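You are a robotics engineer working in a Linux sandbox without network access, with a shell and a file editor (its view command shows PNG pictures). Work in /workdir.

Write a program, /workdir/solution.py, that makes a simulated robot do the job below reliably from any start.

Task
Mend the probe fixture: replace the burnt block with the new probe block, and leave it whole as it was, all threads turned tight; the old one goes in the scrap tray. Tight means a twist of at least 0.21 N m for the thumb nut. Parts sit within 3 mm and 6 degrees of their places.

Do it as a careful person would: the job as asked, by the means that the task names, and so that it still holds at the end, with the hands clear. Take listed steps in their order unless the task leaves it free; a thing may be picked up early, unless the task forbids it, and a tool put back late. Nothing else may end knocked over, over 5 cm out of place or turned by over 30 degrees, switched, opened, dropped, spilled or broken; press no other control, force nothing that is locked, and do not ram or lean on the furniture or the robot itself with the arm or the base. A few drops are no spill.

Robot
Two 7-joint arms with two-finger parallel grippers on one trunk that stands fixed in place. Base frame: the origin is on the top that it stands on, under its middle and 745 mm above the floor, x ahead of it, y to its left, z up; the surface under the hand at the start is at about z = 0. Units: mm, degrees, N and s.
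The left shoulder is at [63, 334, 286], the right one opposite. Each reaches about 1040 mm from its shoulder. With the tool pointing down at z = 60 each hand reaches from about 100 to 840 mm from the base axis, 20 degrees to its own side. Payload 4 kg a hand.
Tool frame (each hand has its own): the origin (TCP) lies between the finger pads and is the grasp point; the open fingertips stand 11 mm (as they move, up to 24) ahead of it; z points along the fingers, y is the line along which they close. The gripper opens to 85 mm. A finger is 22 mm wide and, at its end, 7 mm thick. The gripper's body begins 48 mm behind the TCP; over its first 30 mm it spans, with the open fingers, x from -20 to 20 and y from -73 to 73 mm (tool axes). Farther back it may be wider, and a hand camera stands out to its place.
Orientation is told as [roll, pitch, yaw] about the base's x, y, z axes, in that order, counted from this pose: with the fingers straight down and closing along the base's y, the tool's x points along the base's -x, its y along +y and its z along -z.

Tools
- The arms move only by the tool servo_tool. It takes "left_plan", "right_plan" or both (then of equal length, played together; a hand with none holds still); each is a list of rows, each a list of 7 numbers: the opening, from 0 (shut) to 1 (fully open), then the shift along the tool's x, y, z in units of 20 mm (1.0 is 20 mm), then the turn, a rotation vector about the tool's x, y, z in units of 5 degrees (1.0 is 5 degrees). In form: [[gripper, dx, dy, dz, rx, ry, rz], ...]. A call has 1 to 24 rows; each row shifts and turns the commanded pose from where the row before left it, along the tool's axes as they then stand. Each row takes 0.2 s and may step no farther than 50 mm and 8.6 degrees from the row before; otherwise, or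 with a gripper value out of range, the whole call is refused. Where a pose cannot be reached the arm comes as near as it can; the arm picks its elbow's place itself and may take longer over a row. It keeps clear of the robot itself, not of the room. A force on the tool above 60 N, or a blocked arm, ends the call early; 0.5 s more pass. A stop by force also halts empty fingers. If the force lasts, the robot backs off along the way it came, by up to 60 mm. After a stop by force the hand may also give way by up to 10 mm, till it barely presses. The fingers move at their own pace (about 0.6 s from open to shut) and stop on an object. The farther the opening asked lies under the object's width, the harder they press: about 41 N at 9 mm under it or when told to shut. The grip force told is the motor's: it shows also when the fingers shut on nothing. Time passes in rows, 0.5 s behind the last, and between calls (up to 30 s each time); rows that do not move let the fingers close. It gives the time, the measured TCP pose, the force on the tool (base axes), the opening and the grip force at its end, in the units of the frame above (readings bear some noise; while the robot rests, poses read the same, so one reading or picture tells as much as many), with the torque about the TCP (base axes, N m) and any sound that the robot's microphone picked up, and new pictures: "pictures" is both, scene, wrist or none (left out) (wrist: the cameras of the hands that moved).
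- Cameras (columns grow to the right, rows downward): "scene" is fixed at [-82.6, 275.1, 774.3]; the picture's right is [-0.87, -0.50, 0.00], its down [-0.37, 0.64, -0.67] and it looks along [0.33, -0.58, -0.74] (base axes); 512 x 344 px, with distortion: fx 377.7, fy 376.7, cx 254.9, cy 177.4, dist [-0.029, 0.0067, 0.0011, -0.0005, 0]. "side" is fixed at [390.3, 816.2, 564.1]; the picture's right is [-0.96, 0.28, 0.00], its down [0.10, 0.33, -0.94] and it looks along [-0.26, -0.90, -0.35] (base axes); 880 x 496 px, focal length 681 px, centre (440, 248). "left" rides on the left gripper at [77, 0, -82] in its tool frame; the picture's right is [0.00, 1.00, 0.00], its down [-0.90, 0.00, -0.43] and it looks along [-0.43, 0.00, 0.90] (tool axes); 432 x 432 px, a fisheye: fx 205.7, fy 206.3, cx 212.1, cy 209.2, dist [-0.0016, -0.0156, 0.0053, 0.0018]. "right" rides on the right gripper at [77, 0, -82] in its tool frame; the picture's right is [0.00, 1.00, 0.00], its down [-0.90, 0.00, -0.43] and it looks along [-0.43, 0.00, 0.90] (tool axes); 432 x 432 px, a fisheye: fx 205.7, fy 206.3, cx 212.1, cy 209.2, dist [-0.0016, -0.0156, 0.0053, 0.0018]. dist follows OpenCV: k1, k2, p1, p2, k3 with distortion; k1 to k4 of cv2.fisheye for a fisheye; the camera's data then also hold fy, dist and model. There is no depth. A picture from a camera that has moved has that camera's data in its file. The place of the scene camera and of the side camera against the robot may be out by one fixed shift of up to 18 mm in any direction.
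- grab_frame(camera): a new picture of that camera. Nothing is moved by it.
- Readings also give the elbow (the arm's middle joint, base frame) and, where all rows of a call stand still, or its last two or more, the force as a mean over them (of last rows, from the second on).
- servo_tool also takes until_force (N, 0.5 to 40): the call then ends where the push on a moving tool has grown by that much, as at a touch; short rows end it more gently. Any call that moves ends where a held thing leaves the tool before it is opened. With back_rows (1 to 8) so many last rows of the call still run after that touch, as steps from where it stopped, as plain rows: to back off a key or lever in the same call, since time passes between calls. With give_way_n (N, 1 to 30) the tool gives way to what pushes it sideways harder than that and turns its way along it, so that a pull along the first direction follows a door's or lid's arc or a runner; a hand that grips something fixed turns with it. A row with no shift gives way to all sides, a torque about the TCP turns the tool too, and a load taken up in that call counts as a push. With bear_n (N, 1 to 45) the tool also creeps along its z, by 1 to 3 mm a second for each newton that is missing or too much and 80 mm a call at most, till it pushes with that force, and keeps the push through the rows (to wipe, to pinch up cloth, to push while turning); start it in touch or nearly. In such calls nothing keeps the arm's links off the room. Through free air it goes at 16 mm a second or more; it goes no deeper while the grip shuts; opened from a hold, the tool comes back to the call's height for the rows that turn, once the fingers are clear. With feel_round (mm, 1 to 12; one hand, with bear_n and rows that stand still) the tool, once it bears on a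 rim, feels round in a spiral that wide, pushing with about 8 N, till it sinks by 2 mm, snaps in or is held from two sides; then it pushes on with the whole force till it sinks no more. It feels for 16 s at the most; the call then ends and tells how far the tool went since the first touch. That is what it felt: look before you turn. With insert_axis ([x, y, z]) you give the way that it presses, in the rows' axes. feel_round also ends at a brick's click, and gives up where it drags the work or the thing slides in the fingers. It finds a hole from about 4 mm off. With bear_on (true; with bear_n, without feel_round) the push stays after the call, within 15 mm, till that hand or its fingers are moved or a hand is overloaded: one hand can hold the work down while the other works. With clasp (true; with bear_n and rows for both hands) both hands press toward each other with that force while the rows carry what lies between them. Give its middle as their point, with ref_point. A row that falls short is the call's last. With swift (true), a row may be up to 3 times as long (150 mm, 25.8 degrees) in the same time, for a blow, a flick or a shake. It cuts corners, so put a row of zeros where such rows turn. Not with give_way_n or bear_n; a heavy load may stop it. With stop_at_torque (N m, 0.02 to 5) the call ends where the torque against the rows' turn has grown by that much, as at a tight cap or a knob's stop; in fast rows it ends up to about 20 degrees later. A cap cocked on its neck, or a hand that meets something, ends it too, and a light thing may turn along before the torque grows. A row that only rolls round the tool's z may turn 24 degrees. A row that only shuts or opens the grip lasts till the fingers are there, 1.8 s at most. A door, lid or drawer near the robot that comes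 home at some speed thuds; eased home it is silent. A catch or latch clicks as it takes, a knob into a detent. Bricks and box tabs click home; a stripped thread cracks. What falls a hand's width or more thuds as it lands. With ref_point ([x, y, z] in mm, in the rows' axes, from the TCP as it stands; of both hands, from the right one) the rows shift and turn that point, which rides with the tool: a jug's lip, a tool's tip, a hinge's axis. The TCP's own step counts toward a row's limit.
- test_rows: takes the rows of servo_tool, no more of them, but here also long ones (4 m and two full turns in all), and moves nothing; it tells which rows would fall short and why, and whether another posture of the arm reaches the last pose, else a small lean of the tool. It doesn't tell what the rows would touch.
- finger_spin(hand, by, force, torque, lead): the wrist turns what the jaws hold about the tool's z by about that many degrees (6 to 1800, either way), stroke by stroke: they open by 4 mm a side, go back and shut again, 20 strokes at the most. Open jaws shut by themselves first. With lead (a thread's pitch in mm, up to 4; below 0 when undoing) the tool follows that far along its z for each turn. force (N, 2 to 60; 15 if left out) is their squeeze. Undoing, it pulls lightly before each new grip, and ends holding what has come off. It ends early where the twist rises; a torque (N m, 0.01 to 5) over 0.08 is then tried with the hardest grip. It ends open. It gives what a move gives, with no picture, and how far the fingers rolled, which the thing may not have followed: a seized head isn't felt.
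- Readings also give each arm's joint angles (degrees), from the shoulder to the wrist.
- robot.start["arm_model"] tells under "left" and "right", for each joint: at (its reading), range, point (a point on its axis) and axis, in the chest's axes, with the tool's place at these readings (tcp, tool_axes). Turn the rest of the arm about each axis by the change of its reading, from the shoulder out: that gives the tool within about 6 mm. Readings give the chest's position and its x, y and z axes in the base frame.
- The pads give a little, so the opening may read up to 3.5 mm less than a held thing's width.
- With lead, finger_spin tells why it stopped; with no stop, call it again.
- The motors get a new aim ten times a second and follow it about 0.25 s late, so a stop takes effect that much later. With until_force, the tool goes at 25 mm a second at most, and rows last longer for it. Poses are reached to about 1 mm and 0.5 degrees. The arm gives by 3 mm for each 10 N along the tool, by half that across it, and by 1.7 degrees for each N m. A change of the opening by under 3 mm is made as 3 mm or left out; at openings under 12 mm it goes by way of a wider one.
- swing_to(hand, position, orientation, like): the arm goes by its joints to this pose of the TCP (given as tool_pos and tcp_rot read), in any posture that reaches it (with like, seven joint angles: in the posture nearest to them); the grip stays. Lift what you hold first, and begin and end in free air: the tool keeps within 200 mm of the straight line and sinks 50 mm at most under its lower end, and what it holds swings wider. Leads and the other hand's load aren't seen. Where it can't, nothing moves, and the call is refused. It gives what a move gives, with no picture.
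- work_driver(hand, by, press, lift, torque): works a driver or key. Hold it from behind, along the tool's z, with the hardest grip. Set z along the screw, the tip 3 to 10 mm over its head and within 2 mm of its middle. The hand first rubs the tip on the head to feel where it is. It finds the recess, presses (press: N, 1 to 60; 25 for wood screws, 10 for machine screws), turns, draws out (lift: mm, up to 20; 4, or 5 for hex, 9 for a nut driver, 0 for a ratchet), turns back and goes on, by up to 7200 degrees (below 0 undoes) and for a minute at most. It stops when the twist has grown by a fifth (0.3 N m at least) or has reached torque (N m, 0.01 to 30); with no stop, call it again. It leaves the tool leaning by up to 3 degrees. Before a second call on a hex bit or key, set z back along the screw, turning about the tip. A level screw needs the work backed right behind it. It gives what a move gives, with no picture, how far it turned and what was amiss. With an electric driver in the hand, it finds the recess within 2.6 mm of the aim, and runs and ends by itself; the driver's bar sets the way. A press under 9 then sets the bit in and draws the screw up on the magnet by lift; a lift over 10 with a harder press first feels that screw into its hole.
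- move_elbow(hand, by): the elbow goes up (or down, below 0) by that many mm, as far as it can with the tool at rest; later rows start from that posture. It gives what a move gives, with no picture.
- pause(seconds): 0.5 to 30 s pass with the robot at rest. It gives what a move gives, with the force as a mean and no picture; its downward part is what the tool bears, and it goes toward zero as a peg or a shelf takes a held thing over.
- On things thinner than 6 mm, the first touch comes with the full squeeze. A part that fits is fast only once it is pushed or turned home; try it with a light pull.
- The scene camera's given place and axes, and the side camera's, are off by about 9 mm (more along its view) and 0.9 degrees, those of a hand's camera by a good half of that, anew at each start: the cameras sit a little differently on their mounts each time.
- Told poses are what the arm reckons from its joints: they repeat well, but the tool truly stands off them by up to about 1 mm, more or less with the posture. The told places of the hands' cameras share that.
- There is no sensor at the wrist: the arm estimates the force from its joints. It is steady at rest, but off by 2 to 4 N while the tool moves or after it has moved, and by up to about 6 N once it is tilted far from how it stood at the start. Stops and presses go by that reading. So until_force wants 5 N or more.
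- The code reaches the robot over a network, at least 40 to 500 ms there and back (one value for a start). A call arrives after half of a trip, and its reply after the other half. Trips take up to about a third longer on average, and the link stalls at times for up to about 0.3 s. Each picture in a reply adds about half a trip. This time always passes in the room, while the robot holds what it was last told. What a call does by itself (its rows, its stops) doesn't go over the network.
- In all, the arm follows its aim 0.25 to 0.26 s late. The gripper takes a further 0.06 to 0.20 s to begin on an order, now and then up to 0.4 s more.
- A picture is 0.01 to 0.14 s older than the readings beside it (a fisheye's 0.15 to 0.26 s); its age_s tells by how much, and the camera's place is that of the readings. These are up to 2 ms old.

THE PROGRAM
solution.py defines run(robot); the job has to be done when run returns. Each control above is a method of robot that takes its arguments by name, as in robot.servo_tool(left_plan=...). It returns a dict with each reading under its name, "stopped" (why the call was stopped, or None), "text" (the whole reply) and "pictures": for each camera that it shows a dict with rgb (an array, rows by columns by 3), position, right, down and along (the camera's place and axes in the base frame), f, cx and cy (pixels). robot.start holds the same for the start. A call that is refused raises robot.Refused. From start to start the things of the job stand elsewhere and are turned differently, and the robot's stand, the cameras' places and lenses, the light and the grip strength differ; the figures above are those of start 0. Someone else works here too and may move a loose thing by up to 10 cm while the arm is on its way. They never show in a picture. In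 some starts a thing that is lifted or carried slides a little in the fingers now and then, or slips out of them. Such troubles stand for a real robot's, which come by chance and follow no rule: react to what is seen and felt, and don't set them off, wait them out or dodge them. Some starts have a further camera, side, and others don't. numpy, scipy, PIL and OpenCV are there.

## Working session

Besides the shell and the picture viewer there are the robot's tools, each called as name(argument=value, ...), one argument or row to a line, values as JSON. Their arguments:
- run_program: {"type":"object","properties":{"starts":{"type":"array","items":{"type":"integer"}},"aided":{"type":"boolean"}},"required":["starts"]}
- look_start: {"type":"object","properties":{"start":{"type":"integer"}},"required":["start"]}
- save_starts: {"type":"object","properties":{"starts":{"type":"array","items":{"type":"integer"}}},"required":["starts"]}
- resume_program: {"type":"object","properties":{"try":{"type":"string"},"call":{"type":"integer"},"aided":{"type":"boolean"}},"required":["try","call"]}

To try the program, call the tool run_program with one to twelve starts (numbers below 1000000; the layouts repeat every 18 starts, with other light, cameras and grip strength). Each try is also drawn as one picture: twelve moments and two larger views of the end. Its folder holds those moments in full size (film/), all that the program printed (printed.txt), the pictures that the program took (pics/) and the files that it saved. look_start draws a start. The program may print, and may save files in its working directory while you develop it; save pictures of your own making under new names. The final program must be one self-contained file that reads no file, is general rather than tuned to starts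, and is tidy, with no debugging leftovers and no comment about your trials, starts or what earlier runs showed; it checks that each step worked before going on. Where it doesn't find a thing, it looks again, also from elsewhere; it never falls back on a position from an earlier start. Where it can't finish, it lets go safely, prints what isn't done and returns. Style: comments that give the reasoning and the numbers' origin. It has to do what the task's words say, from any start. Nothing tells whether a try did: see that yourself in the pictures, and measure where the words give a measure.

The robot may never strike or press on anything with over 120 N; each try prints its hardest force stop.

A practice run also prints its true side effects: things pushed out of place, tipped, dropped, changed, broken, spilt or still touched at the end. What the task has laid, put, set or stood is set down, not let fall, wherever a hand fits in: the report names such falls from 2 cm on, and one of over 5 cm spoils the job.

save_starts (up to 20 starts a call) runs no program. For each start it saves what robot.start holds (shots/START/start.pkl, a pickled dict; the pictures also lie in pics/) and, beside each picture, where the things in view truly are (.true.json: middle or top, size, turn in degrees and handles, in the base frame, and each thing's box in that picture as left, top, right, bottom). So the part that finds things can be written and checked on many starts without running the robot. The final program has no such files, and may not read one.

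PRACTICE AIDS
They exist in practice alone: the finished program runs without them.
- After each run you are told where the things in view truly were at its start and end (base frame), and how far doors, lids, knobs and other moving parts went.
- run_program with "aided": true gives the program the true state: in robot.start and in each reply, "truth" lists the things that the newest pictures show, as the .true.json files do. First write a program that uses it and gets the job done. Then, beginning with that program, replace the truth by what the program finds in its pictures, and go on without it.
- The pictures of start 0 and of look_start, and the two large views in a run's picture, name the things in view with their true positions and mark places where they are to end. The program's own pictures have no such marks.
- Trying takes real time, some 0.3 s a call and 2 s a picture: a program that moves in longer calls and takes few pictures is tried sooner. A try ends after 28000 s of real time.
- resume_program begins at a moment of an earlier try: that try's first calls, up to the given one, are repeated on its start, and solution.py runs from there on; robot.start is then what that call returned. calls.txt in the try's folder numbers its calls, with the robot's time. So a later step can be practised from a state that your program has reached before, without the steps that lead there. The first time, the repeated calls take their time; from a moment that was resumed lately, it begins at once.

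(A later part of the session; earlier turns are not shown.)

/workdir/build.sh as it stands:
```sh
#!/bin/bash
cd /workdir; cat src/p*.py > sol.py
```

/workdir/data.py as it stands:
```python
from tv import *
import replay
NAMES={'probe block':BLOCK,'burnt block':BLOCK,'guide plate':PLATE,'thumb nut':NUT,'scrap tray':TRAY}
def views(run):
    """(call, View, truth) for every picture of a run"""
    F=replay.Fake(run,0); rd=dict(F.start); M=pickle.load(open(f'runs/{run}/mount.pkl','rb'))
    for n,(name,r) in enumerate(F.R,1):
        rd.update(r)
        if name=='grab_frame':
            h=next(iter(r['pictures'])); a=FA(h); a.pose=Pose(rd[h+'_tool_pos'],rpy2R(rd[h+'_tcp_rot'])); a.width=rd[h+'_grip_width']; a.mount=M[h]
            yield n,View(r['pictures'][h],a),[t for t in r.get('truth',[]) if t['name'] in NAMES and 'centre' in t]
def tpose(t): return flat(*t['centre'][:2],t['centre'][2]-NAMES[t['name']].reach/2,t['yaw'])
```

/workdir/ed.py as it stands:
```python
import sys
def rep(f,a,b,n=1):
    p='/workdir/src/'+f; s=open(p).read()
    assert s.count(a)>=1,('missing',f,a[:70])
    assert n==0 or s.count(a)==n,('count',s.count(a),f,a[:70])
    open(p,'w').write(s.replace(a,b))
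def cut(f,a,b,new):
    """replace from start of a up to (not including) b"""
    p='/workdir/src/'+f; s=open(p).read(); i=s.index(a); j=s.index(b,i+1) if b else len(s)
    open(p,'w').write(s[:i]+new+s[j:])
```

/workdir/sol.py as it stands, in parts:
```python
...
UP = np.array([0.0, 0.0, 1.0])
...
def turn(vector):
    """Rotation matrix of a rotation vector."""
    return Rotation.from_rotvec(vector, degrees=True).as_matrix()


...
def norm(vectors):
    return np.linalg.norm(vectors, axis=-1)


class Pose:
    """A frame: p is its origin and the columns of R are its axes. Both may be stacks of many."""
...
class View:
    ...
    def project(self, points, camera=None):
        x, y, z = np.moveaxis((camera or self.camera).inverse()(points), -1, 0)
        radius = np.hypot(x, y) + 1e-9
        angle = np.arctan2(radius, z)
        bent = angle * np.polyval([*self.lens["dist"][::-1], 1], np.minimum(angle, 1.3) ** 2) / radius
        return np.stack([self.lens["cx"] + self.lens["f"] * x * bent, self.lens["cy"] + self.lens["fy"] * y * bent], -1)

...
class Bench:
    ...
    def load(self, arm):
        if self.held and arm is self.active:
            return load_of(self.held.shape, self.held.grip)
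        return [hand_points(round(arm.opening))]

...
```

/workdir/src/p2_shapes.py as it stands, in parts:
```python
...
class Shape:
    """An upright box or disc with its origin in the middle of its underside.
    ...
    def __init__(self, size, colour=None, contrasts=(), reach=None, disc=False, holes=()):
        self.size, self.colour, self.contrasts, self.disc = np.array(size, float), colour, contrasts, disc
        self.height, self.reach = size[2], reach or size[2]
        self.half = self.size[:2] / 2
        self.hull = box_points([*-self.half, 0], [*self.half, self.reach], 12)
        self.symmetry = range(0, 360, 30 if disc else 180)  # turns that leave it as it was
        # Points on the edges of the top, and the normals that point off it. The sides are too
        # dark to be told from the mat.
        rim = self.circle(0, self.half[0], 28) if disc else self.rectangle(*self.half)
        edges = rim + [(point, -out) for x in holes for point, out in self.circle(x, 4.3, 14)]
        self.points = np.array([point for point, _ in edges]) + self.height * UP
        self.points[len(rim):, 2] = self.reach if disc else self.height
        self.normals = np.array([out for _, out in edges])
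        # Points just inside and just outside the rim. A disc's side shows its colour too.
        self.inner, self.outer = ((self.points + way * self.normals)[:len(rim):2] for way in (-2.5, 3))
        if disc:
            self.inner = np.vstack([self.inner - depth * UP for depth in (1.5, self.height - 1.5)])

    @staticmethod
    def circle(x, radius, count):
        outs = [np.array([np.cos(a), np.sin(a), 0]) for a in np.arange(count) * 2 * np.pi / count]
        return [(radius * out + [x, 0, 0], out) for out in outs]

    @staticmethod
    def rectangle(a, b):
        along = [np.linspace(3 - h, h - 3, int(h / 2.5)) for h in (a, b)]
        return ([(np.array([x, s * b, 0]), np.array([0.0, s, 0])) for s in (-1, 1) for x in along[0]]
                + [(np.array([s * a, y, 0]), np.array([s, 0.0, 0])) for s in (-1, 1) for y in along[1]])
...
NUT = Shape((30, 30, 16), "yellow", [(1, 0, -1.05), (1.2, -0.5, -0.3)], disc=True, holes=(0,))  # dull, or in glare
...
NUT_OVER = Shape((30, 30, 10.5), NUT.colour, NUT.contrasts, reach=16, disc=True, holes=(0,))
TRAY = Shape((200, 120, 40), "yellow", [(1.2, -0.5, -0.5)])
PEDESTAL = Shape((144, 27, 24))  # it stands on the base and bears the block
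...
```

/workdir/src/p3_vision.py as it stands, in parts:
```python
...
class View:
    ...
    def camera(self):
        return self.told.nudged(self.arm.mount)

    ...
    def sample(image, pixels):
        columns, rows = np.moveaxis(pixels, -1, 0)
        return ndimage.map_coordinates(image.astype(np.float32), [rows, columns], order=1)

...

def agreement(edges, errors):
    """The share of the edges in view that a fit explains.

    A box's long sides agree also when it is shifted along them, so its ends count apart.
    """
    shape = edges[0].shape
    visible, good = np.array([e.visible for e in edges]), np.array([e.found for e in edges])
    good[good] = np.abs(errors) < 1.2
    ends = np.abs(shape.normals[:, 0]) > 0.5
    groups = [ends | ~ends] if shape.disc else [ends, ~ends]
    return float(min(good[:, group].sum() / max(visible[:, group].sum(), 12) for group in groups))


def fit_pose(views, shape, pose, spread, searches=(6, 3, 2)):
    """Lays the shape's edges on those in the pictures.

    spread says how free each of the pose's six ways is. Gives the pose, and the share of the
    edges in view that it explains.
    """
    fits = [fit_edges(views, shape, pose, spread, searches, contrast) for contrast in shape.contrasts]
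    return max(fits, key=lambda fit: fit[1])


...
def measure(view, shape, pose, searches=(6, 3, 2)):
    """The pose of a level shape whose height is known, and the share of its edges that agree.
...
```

View /workdir/runs/022_start4/film.png

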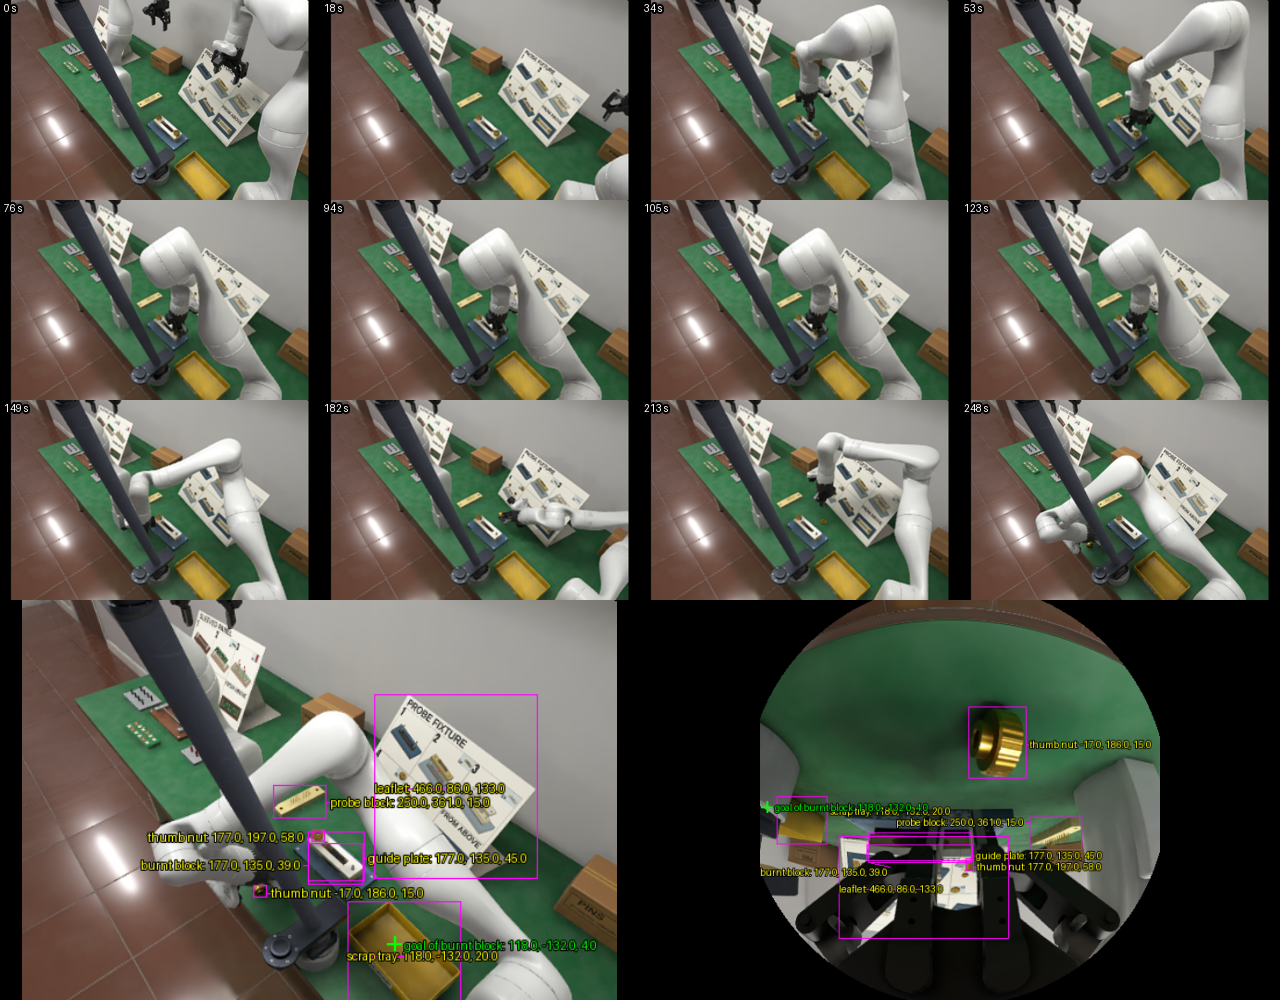

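```bash
cd /workdir && python swiv.py 022_start4 022_start9 022_start10; cat kin.py | head -60; python - <<'E'
import pickle,numpy as np
s=pickle.load(open('shots/0/start.pkl','rb')); m=s['arm_model']['left']
for k,v in m.items(): print(k,v)
E
grep TEST runs/022_start10/log.txt | cut -c1-330 | sed -E 's/^[0-9]+ //; s/[0-9.]+/N/g' | sort | uniq -c | sort -rn | head
```

```text
import numpy as np, cv2
from scipy.spatial.transform import Rotation as Rot
from devlib import rpy2R,R2rpy
def rot(a,t):
    K=np.array([[0,-a[2],a[1]],[a[2],0,-a[0]],[-a[1],a[0],0]])
    return np.eye(3)+np.sin(t)*K+(1-np.cos(t))*K@K
class Arm:
    def __init__(s,start,h):
        m=start['arm_model'][h]; c=np.array(start['chest position']); 
        s.at=np.array(m['at']); s.lim=np.array(m['range']); s.P=np.array(m['point'])+c
        s.A=np.array(m['axis']); s.A/=np.linalg.norm(s.A,axis=1)[:,None]
        s.tcp=np.array(m['tcp'])+c; s.R=np.array(m['tool_axes']).T
    def fk(s,q):
        R=np.eye(3); t=np.zeros(3); P=[];A=[];Rs=[]
        for i in range(7):
            P.append(R@s.P[i]+t); A.append(R@s.A[i])
            Ri=rot(s.A[i],np.radians(q[i]-s.at[i])); t=t+R@(s.P[i]-Ri@s.P[i]); R=R@Ri
        return R@s.tcp+t,R@s.R,np.array(P),np.array(A)
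    def ik(s,p,R,q,fix=None,n=100):
        q=np.array(q,float)
        for _ in range(n):
            t,Rt,P,A=s.fk(q)
            e=np.r_[p-t,300*Rot.from_matrix(R@Rt.T).as_rotvec()]
            if np.linalg.norm(e)<.05: return q
            J=np.r_[np.cross(A,t-P).T,300*A.T]
            if fix is not None: J[:,fix]=0
            dq=np.degrees(J.T@np.linalg.solve(J@J.T+100*np.eye(6),e))
            q=np.clip(q+dq*min(1,20/np.abs(dq).max()),s.lim[:,0],s.lim[:,1])
        return None
def project(c,X):
    X=np.asarray(X,float); M=np.array([c['right'],c['down'],c['along']]); Y=(X-c['position'])@M.T
    x,y,z=Y[...,0],Y[...,1],Y[...,2]; fy=c.get('fy',c['f'])
    if c.get('model')=='fisheye':
        r=np.hypot(x,y)+1e-9; th=np.arctan2(r,z); k=c['dist']; t2=th*th
        d=th*(1+t2*(k[0]+t2*(k[1]+t2*(k[2]+t2*k[3]))))/r
        return np.stack([c['cx']+c['f']*x*d,c['cy']+fy*y*d],-1)
    x=x/z;y=y/z
    if 'dist' in c:
        k1,k2,p1,p2,k3=c['dist']; r2=x*x+y*y; g=1+r2*(k1+r2*(k2+r2*k3))
        x,y=x*g+2*p1*x*y+p2*(r2+2*x*x),y*g+p1*(r2+2*y*y)+2*p2*x*y
    return np.stack([c['cx']+c['f']*x,c['cy']+fy*y],-1)
def ortho(c,z,x0,x1,y0,y1,res):
    # rows: x decreasing downward ; columns: y decreasing to the right
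    xs=np.arange(x1,x0,-res); ys=np.arange(y1,y0,-res)
    X,Y=np.meshgrid(xs,ys,indexing='ij'); uv=project(c,np.stack([X,Y,X*0+z],-1)).astype(np.float32)
    return cv2.remap(c['rgb'],uv[...,0],uv[...,1],cv2.INTER_CUBIC)
def loadpic(path):
    import json
    from PIL import Image
    c=json.load(open(path.replace('.png','.json'))); c['rgb']=np.array(Image.open(path).convert('RGB'))
    for k in('position','right','down','along'): c[k]=np.array(c[k])
    return c
at [36.09, 32.43, -11.86, 51.03, 6.36, 97.08, 134.64]
range [[-175.0, 175.0], [-126.0, 126.0], [-175.0, 175.0], [2.0, 145.0], [-175.0, 175.0], [-117.0, 117.0], [-175.0, 175.0]]
point [[60.0, 330.0, -128.3], [63.2, 334.3, 0.0], [158.1, 273.0, 177.6], [244.7, 202.2, 355.9], [385.5, 50.6, 382.2], [459.3, -24.3, 395.2], [459.0, -24.4, 227.7]]
axis [[0.0, 0.0, -1.0], [0.589, 0.8081, 0.0], [0.4334, -0.3159, 0.844], [0.7166, 0.6887, -0.1102], [0.6974, -0.706, 0.1228], [0.7115, 0.7027, -0.0002], [-0.0005, 0.0002, -1.0]]
slides [False, False, False, False, False, False, False]
tcp [459.0, -24.3, 85.7]
tool_axes [[-1.0, -0.0002, 0.0005], [-0.0002, 1.0, 0.0002], [-0.0005, 0.0002, -1.0]]
     82 watch/route/way/obstacle TEST left hand would fall short: row N, N (row N: the arm would meet the robot's body; short by N mm and N degrees; another posture of the arm reaches the last pose)
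     48 watch/route/way/obstacle TEST left hand would fall short: row N (row N: joint N, N at its end (N is at the shoulder); short by N mm and N degrees; another posture of the arm reaches the last pose)
     46 watch/route/way/obstacle TEST left hand would fall short: row N (row N: the arm would meet the robot's body; short by N mm and N degrees; another posture of the arm reaches the last pose)
     37 watch/route/way/obstacle TEST left hand would fall short: row N, N (row N: joint N, N at its end (N is at the shoulder); short by N mm and N degrees; another posture of the arm reaches the last pose)
     23 watch/route/way/obstacle TEST left hand would fall short: row N, N (row N: joint N at its end (N is at the shoulder); short by N mm and N degrees; another posture of the arm reaches the last pose)
     18 set_aside/carry/way/obstacle TEST left hand would fall short: row N, N (row N: the arm would meet the robot's body; short by N mm and N degrees; another posture of the arm reaches the last pose)
     14 watch/route/way/obstacle TEST left hand would fall short: row N (row N: joint N at its end (N is at the shoulder); short by N mm and N degrees; another posture of the arm reaches the last pose)
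     11 set_aside/carry/way/obstacle TEST left hand would fall short: row N, N, N (row N: joint N, N at its end (N is at the shoulder); short by N mm and N degrees; another posture of the arm reaches the last pose)
      9 pick/approach/route/way/obstacle TEST left hand would fall short: row N, N, N, N (row N: joint N, N at its end (N is at the shoulder); short by N mm and N degrees; another posture of the arm reaches the last pose)
      9 pick/approach/route/way/obstacle TEST left hand would fall short: row N, N (row N: joint N, N at its end (N is at the shoulder); short by N mm and N degrees; another posture of the arm reaches the last pose)
```

View /tmp/a.png

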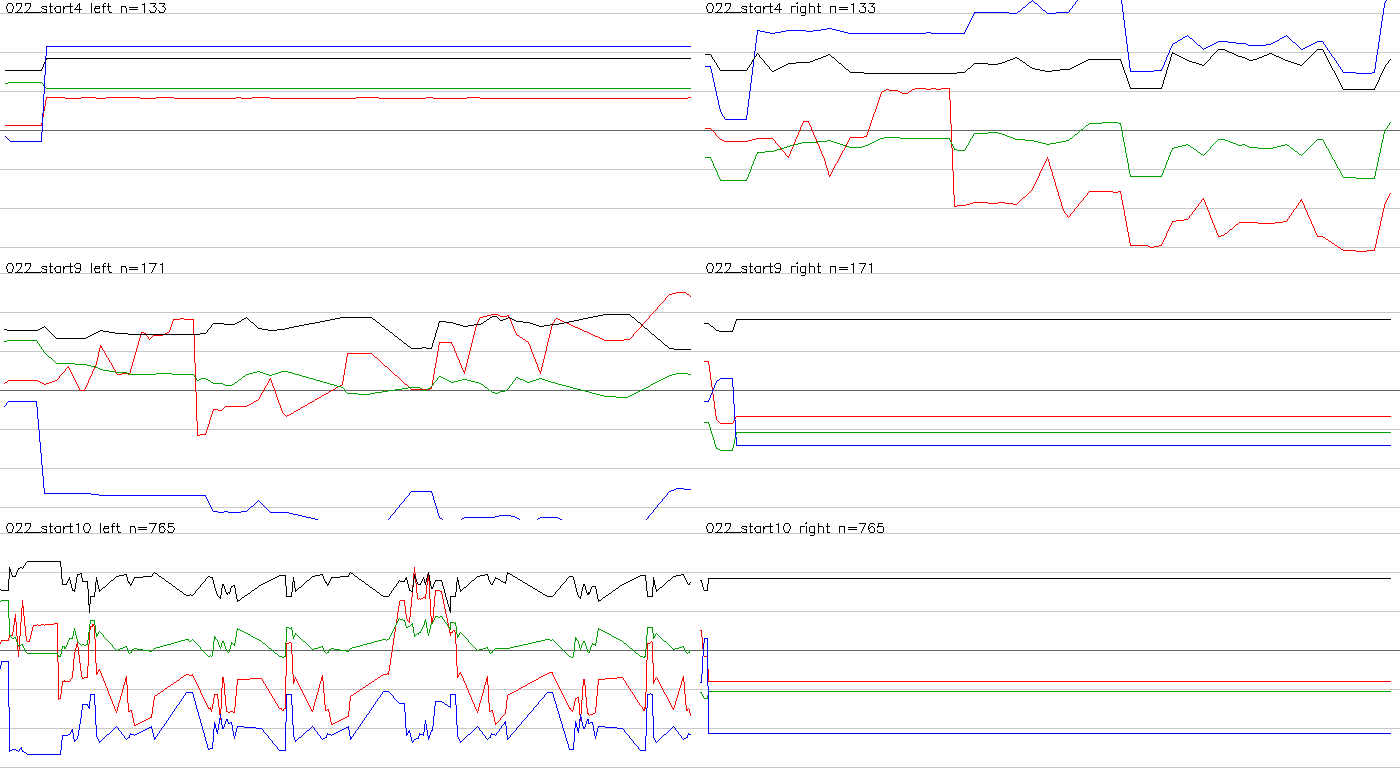

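```bash
cd /workdir && grep -h "STATE\|RIM" runs/022_start10/log.txt | head -12; cat > nutdata.py <<'E'
from data import *
import re
def states(run):
    """(tag, views, truth centre, tilt, axis) of each state that exp1 photographed"""
    V={n:v for n,v,T in views(run)}; axis=None
    for l in open(f'runs/{run}/log.txt'):
        if l.startswith('#. RIM'):
            m=re.findall(r'\[.*?\]',l); axis=np.array(eval(m[1]))*(-1 if 'True' in l else 1)
        if l.startswith('#. STATE') and 'None' not in l:
            w=l.split(None,5); c,t=eval(w[5]); yield run,[V[n] for n in V if int(w[3])<n<=int(w[4])],np.array(c),t,axis
def others():
    for run,ns,c,t in [('021_start4',[58,61,64,68],(110,110,8),180),('021_start4',[96,99,102,106],(110,70,8),180),('021_start8',[63,92,95,98,102],(65,-170,8),0),('021_start1',[76,86,89,93],(165,-255,61),24),('020_start9',[59,62,70,73],(120,-205,8),180),('021_start9',[58,61,64,67],(35,-170,8),0)]:
        vs=[(v,T) for n,v,T in views(run) if n in ns]; cs=[x['centre'] for v,T in vs for x in T if x['name']=='thumb nut' and norm(np.array(x['centre'])-c)<10]
        yield run,[v for v,T in vs],np.array(cs[0]),t,None
def allstates():
    return [s for r in (4,8,9,10) for s in states(f'022_start{r}')]+list(others())
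if __name__=='__main__':
    ims=[]
    for run,vs,c,t,ax in allstates():
        if t==90:
            for v in vs:
                u=v.project(c.astype(float)); im=np.clip((v.rgb/2.2)**.8*255,0,255).astype(np.uint8)
                s=cv2.GaussianBlur(v.rgb,(0,0),.8); b=np.log(s[...,2]/s[...,1]); r=np.log(s[...,0]/s[...,1])
                m=np.dstack([(b<-.7)*255,v.classes['yellow']*255,(r>-.3)*255]).astype(np.uint8)
                im=np.vstack([cv2.getRectSubPix(i,(44,44),(float(u[0]),float(u[1]))) for i in (im,m)]); ims.append(cv2.resize(im,None,fx=2,fy=2,interpolation=cv2.INTER_CUBIC))
    while len(ims)%16: ims.append(ims[0]*0)
    Image.fromarray(np.vstack([np.hstack(ims[i:i+16]) for i in range(0,len(ims),16)])).save('/tmp/a.png')
E
python nutdata.py
```

```text
#. STATE flat 75 87 ([272.0, -121.0, 8.0], 0)
#. RIM [269.5, -124.3, 14.5] [0.5, 0.866, 0.0] True
#. STATE rim 105 141 ([280.0, -128.0, 15.0], 90)
#. STATE flat 147 196 ([291.0, -109.0, 8.0], 180)
#. RIM [306.5, -19.7, 14.5] [-0.5, -0.866, 0.0] False
#. STATE rim 236 249 ([301.0, -27.0, 15.0], 90)
#. STATE flat 255 291 ([292.0, -44.0, 8.0], 0)
#. RIM [269.5, -124.3, 14.5] [0.5, 0.866, 0.0] True
#. STATE rim 323 359 ([270.0, -121.0, 15.0], 90)
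#. STATE flat 365 414 ([284.0, -98.0, 8.0], 180)
#. RIM [267.7, -122.5, 14.5] [0.866, 0.5, 0.0] False
#. STATE rim 449 461 ([275.0, -119.0, 15.0], 90)
```

View /tmp/a.png

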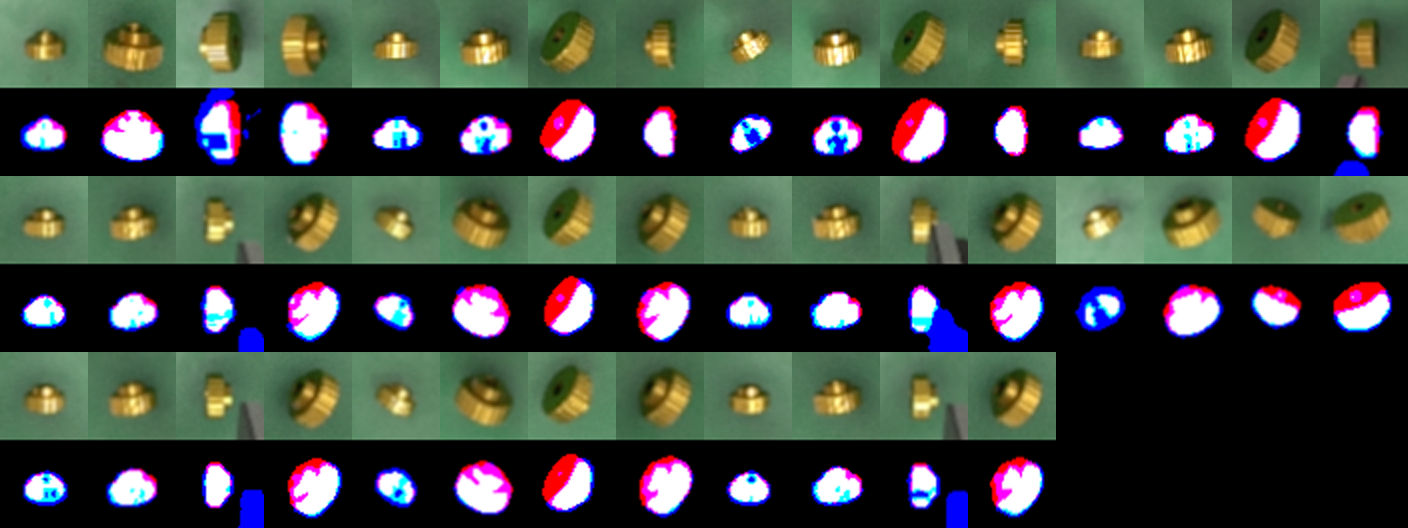

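```bash
cd /workdir && grep -n "NUT_OVER" src/*.py | cut -c1-170 && grep -n "def locate" -A 24 src/p3_vision.py | head -40
```

```text
src/p2_shapes.py:63:NUT_OVER = Shape((30, 30, 10.5), NUT.colour, NUT.contrasts, reach=16, disc=True, holes=(0,))
src/p2_shapes.py:67:SEAT = {BLOCK: 24.0, PLATE: 40.0, NUT: 50.0, NUT_OVER: 50.0}  # the height of each part's underside on the fixture
src/p7_job.py:22:        if shape is NUT_OVER:  # from either of the first two the hand can lean a quarter turn the other way
src/p7_job.py:32:            yield (6 * (abs(lean) < 40) if shape is NUT_OVER else abs(lean) / 12) + abs(shift) / 12 + lift / 2, flat(0, 0, 0, spin) @ tool
src/p7_job.py:106:        if thing.shape is NUT_OVER:  # it is stood on its rim to be pushed over; failing that, moved to a better place
src/p7_job.py:147:            if goal != "mat" and thing.shape is not NUT_OVER:
176:def locate(views, evidence, shape, centre):
177-    """The pose, at any height and lean, in which a shape best fills its colour in pictures from several sides.
178-
179-    evidence holds an image for each: 1 for the colour, -1 for any other and 0 where that tells
180-    nothing. Random poses near the centre are scored, and the best are varied less and less. Also
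181-    gives how well the best one is filled, 1 at most.
182-    """
183-    random, lean = np.random.default_rng(0), 90 if shape.disc else 20
184-    tries = [*centre[:2], 40, 0, 0, 0] + random.uniform(-1, 1, (8000, 6)) * [50, 50, 36, lean, lean, 90]
185-    for jitter in (8, 6, 5, 4, 3, 2, 1.5, 1, 0.7, 0.5):
186-        R = Rotation.from_euler("xyz", tries[:, 3:], degrees=True).as_matrix()
187-        poses = Pose(tries[:, :3] - R[..., 2] * shape.height / 2, R)
188-        inner, outer = (np.mean([view.sample(cv2.GaussianBlur(image, (0, 0), 0.5 + jitter / 2), view.project(points)).mean(1)
189-                                 for view, image in zip(views, evidence)], 0) for points in (poses(shape.inner), poses(shape.outer)))
190-        sunk = np.maximum(-poses(shape.inner * [1, 1, 0])[..., 2].min(1), 0)
191-        order = np.argsort(sunk / 20 - inner + (0 if shape.disc else 0.5) * outer)[:40]
192-        steps = jitter * np.array([1, 1, 1, 1, 1, 1] if not shape.disc else [0.5, 0.5, 0.5, 3, 3, 3])
193-        tries = np.vstack([tries[order], np.repeat(tries[order], 25, 0) + steps * random.normal(size=(1000, 6))])
194-    return Pose(poses.p[order[0]], R[order[0]]), float(inner[order[0]])
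195-
196-
197-def measure(view, shape, pose, searches=(6, 3, 2)):
198-    """The pose of a level shape whose height is known, and the share of its edges that agree.
199-
200-    Its size in the picture is left free, so that an error in the camera's place doesn't pull at its
```

```bash
cd /workdir && python - <<'E'
from ed import *
cut('p2_shapes.py','        # Points just inside and just outside the rim.','    @staticmethod\n    def circle','''        self.inner, self.outer = ((self.points + way * self.normals)[:len(rim):2] for way in (-2.5, 3))

''')
rep('p2_shapes.py','''        self.points[len(rim):, 2] = self.reach if disc else self.height
        self.normals = np.array([out for _, out in edges])
''','''        self.points[len(rim):, 2] = self.reach if disc else self.height
        self.normals = np.array([out for _, out in edges])
        # A box's long sides fit also when it is shifted along them, and a nut's rim also when it
        # is upside down. So the ends and the hole are judged apart.
        self.telling = np.arange(len(edges)) >= len(rim) if disc else np.abs(self.normals[:, 0]) > 0.5
        # Points just inside and just outside the rim.
''')
rep('p2_shapes.py','''TRAY = Shape(''','''# Points and normals all over that nut, one for each 30 mm2: the sides of head and collar, and their faces.
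NUT_SKIN, NUT_FACING = np.swapaxes([(point + z * UP, up * UP if up else out) for radius, z, count, up in (
    (15, 2.6, 16, 0), (15, 7.9, 16, 0), (8, 13.2, 8, 0), (12.5, 0, 14, -1), (7, 0, 8, -1), (12, 10.5, 16, 1), (6.3, 16, 6, 1))
    for point, out in Shape.circle(0, radius, count)], 0, 1)
TRAY = Shape(''')
cut('p3_vision.py','def agreement(','def fit_pose(','''def agreement(edges, errors):
    """The share of the edges in view that a fit explains: of the telling ones or the others, whichever is less."""
    telling = edges[0].shape.telling
    visible, good = np.array([e.visible for e in edges]), np.array([e.found for e in edges])
    good[good] = np.abs(errors) < 1.2
    return float(min(good[:, group].sum() / max(visible[:, group].sum(), 12) for group in (telling, ~telling)))


''')
cut('p3_vision.py','def locate(','def measure(','''def filling(view, image, shape, poses):
    """How well a shape in each of these poses fills the colour in a picture; about 1 at best.

    Of a box only the top shows its colour. A nut shows it all over, so there it is summed over the outline.
    """
    if shape.disc:
        sight = np.einsum("nij,ni->nj", poses.R, view.camera.p - poses.p)
        shown = np.maximum(sight / norm(sight)[:, None] @ NUT_FACING.T, 0)
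        return (shown * view.sample(image, view.project(poses(NUT_SKIN)))).sum(1) / 23
    inner, outer = (view.sample(image, view.project(poses(points))).mean(1) for points in (shape.inner, shape.outer))
    return (2 * inner - outer) / 3


def locate(views, evidence, shape, centre):
    """The pose, at any height and lean, in which a shape best fills its colour in pictures from several sides.

    evidence holds an image for each: 1 for the colour, -1 for any other and 0 where that tells
    nothing. Random poses near the centre are scored, and the best are varied less and less. Also
    gives the best one's score.
    """
    random, lean = np.random.default_rng(0), 180 if shape.disc else 20
    tries = [*centre[:2], 38, 0, 0, 0] + random.uniform(-1, 1, (8000, 6)) * [45, 45, 34, lean, lean, 90]
    for jitter in (8, 6, 5, 4, 3, 2, 1.5, 1, 0.7, 0.5):
        R = Rotation.from_euler("xyz", tries[:, 3:], degrees=True).as_matrix()
        poses = Pose(tries[:, :3] - R[..., 2] * shape.height / 2, R)
        score = np.mean([filling(view, cv2.GaussianBlur(image, (0, 0), 0.5 + jitter / 2), shape, poses)
                         for view, image in zip(views, evidence)], 0)
        sunk = np.maximum(-poses(NUT_SKIN if shape.disc else shape.inner * [1, 1, 0])[..., 2].min(1), 0)
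        order = np.argsort(sunk / 30 - score)[:40]
        steps = jitter * np.repeat([0.5, 6] if shape.disc else [1, 1], 3)
        tries = np.vstack([tries[order], np.repeat(tries[order], 25, 0) + steps * random.normal(size=(1000, 6))])
    return Pose(poses.p[order[0]], R[order[0]]), float(score[order[0]])


''')
rep('p3_vision.py','''                        "pale":''','''                        "brass": (blue < -0.7) | (red > -0.03) & (blue < -0.5) & (g > -0.8),  # also where it mirrors the mat
                        "pale":''')
E
./build.sh; cat > tnut.py <<'E'
from nutdata import *
import pickle,os
S=allstates()
def ev(v):
    e=np.where(v.classes['brass'],1,np.where(v.classes['white']|v.classes['cream'],0,-1)).astype(np.float32); return e*v.clear
rng=np.random.default_rng(1)
for run,vs,c,t,ax in S:
    vs=vs[-3:] if len(vs)>3 else vs
    t0=time.time(); P,f=locate(vs,[ev(v) for v in vs],NUT_OVER,c+rng.normal(size=3)*8); mid=P([0,0,5.25])
    out=f'{run[-7:]} n{len(vs)} tilt{t:4.0f} -> {P.tilt:4.0f} d{np.round(mid-c,1)} f{f:.2f} '
    if t==90: out+=f'axis err {np.degrees(np.arccos(P.R[:,2]@ax)):.0f}'
    if not 55<P.tilt<125:
        R=P.R if P.tilt<90 else P.R@turn([180,0,0])
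        for sh in (NUT,NUT_OVER):
            p,a=fit_pose(vs,sh,Pose(mid-R[:,2]*(sh.height-5.25),R),[4,4,4,8,8,0]); out+=f' | {a:.2f} z{p.p[2]:.1f} t{p.tilt:.0f}'
    print(out,round(time.time()-t0,1))
E
python tnut.py
```

```text
_start4 n3 tilt   0 ->   15 d[1.3 0.5 1.7] f1.03  | 1.00 z-2.6 t4 | 0.67 z2.3 t4 0.5
_start4 n3 tilt  90 ->   86 d[ 0.6 -2.9 -0. ] f0.72 axis err 4 0.4
_start4 n3 tilt 180 ->    4 d[ 0.5 -0.6 -1.9] f0.71  | 0.31 z-9.2 t4 | 1.00 z-1.7 t0 0.5
_start8 n3 tilt   0 ->    7 d[-0.2 -0.3  2.9] f1.07  | 1.00 z-1.6 t1 | 0.60 z3.4 t2 0.5
_start8 n3 tilt  90 ->   91 d[1.1 3.1 0.3] f0.70 axis err 2 0.4
_start8 n3 tilt  90 ->   93 d[ 0.2  2.6 -0. ] f0.67 axis err 3 0.4
_start9 n3 tilt   0 ->   10 d[-1.8 -0.2  3.1] f1.07  | 1.00 z-2.1 t2 | 0.62 z3.0 t2 0.5
_start9 n3 tilt  90 ->   88 d[0.9 2.2 0.1] f0.71 axis err 3 0.4
_start9 n3 tilt 180 ->    5 d[-0.3  0.3 -1.7] f1.05  | 0.38 z-7.8 t3 | 1.00 z-2.4 t1 0.5
start10 n3 tilt   0 ->   22 d[ 0.8 -0.7  2.9] f1.05  | 0.98 z-1.7 t1 | 0.60 z3.1 t1 0.5
start10 n3 tilt  90 ->   90 d[ 1.   3.1 -0. ] f0.67 axis err 2 0.4
start10 n3 tilt 180 ->   95 d[-3.3 -4.1  7.1] f0.30  0.4
start10 n3 tilt  90 ->   88 d[ 1.5  2.  -0. ] f0.83 axis err 4 0.4
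start10 n3 tilt   0 ->   15 d[1.1 0.9 0.5] f0.92  | 0.98 z-2.3 t2 | 0.74 z2.7 t3 0.5
start10 n3 tilt  90 ->   85 d[ 1.2  2.4 -0. ] f0.64 axis err 5 0.4
start10 n3 tilt 180 ->   91 d[-2.2 -4.2  6.9] f0.28  0.4
start10 n3 tilt  90 ->   89 d[-1.6 -1.8 -0.1] f0.77 axis err 1 0.4
start10 n3 tilt   0 ->   24 d[ 0.9 -0.8  2.5] f0.68  | 0.98 z-1.7 t2 | 0.67 z3.4 t1 0.5
start10 n3 tilt  90 ->   89 d[1.3 3.4 0.2] f0.69 axis err 1 0.4
start10 n3 tilt 180 ->    8 d[-0.7  1.6 -0.9] f0.66  | 0.64 z-5.8 t3 | 0.95 z-0.9 t1 0.5
start10 n3 tilt  90 ->   88 d[ 0.3  2.9 -0.1] f0.81 axis err 6 0.4
start10 n3 tilt   0 ->   14 d[1.2 1.4 0.6] f0.95  | 1.00 z-2.1 t4 | 0.64 z3.1 t2 0.5
start10 n3 tilt  90 ->   90 d[0.6 2.6 0.5] f0.66 axis err 2 0.4
_start4 n3 tilt 180 ->    9 d[ 1.1 -0.7 -0.7] f1.04  | 0.81 z-7.5 t1 | 1.00 z-2.8 t0 0.5
_start4 n3 tilt 180 ->   12 d[ 0.7 -1.  -0.1] f1.02  | 0.81 z-7.0 t4 | 1.00 z-2.1 t3 0.5
_start8 n3 tilt   0 ->    6 d[-3.1  0.4 -1.5] f0.98  | 1.00 z-6.2 t0 | 0.52 z0.1 t4 0.4
_start1 n3 tilt  24 ->   24 d[-1.7 -0.2 -3.4] f0.95  | 0.26 z46.2 t3 | 0.64 z53.2 t6 0.5
_start9 n3 tilt 180 ->   27 d[ 62.9 -45.3  51.1] f1.11  | 0.00 z46.1 t52 | 0.14 z52.7 t44 0.4
_start9 n3 tilt   0 ->   29 d[-0.6 -0.8  3.1] f1.06  | 0.98 z-2.3 t5 | 0.86 z2.5 t2 0.4
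```

```bash
cd /workdir && cat > /tmp/v.py <<'E'
import sys; sys.path.insert(0,'/workdir')
from nutdata import *
ims=[]
for run,vs,c,t,ax in allstates():
    if t!=90 and run in('022_start10','022_start4'):
        for v in vs:
            u=v.project(c.astype(float)); im=np.clip((v.rgb/2.2)**.8*255,0,255).astype(np.uint8)
            m=np.dstack([v.classes['brass'],v.classes['cream'],v.classes['white']]).astype(np.uint8)*255
            im=np.vstack([cv2.getRectSubPix(i,(44,44),(float(u[0]),float(u[1]))) for i in (im,m)]); ims.append(cv2.resize(im,None,fx=2,fy=2,interpolation=cv2.INTER_CUBIC))
while len(ims)%16: ims.append(ims[0]*0)
Image.fromarray(np.vstack([np.hstack(ims[i:i+16]) for i in range(0,len(ims),16)])).save('/tmp/a.png')
E
python /tmp/v.py
```

```text
(no output)
```

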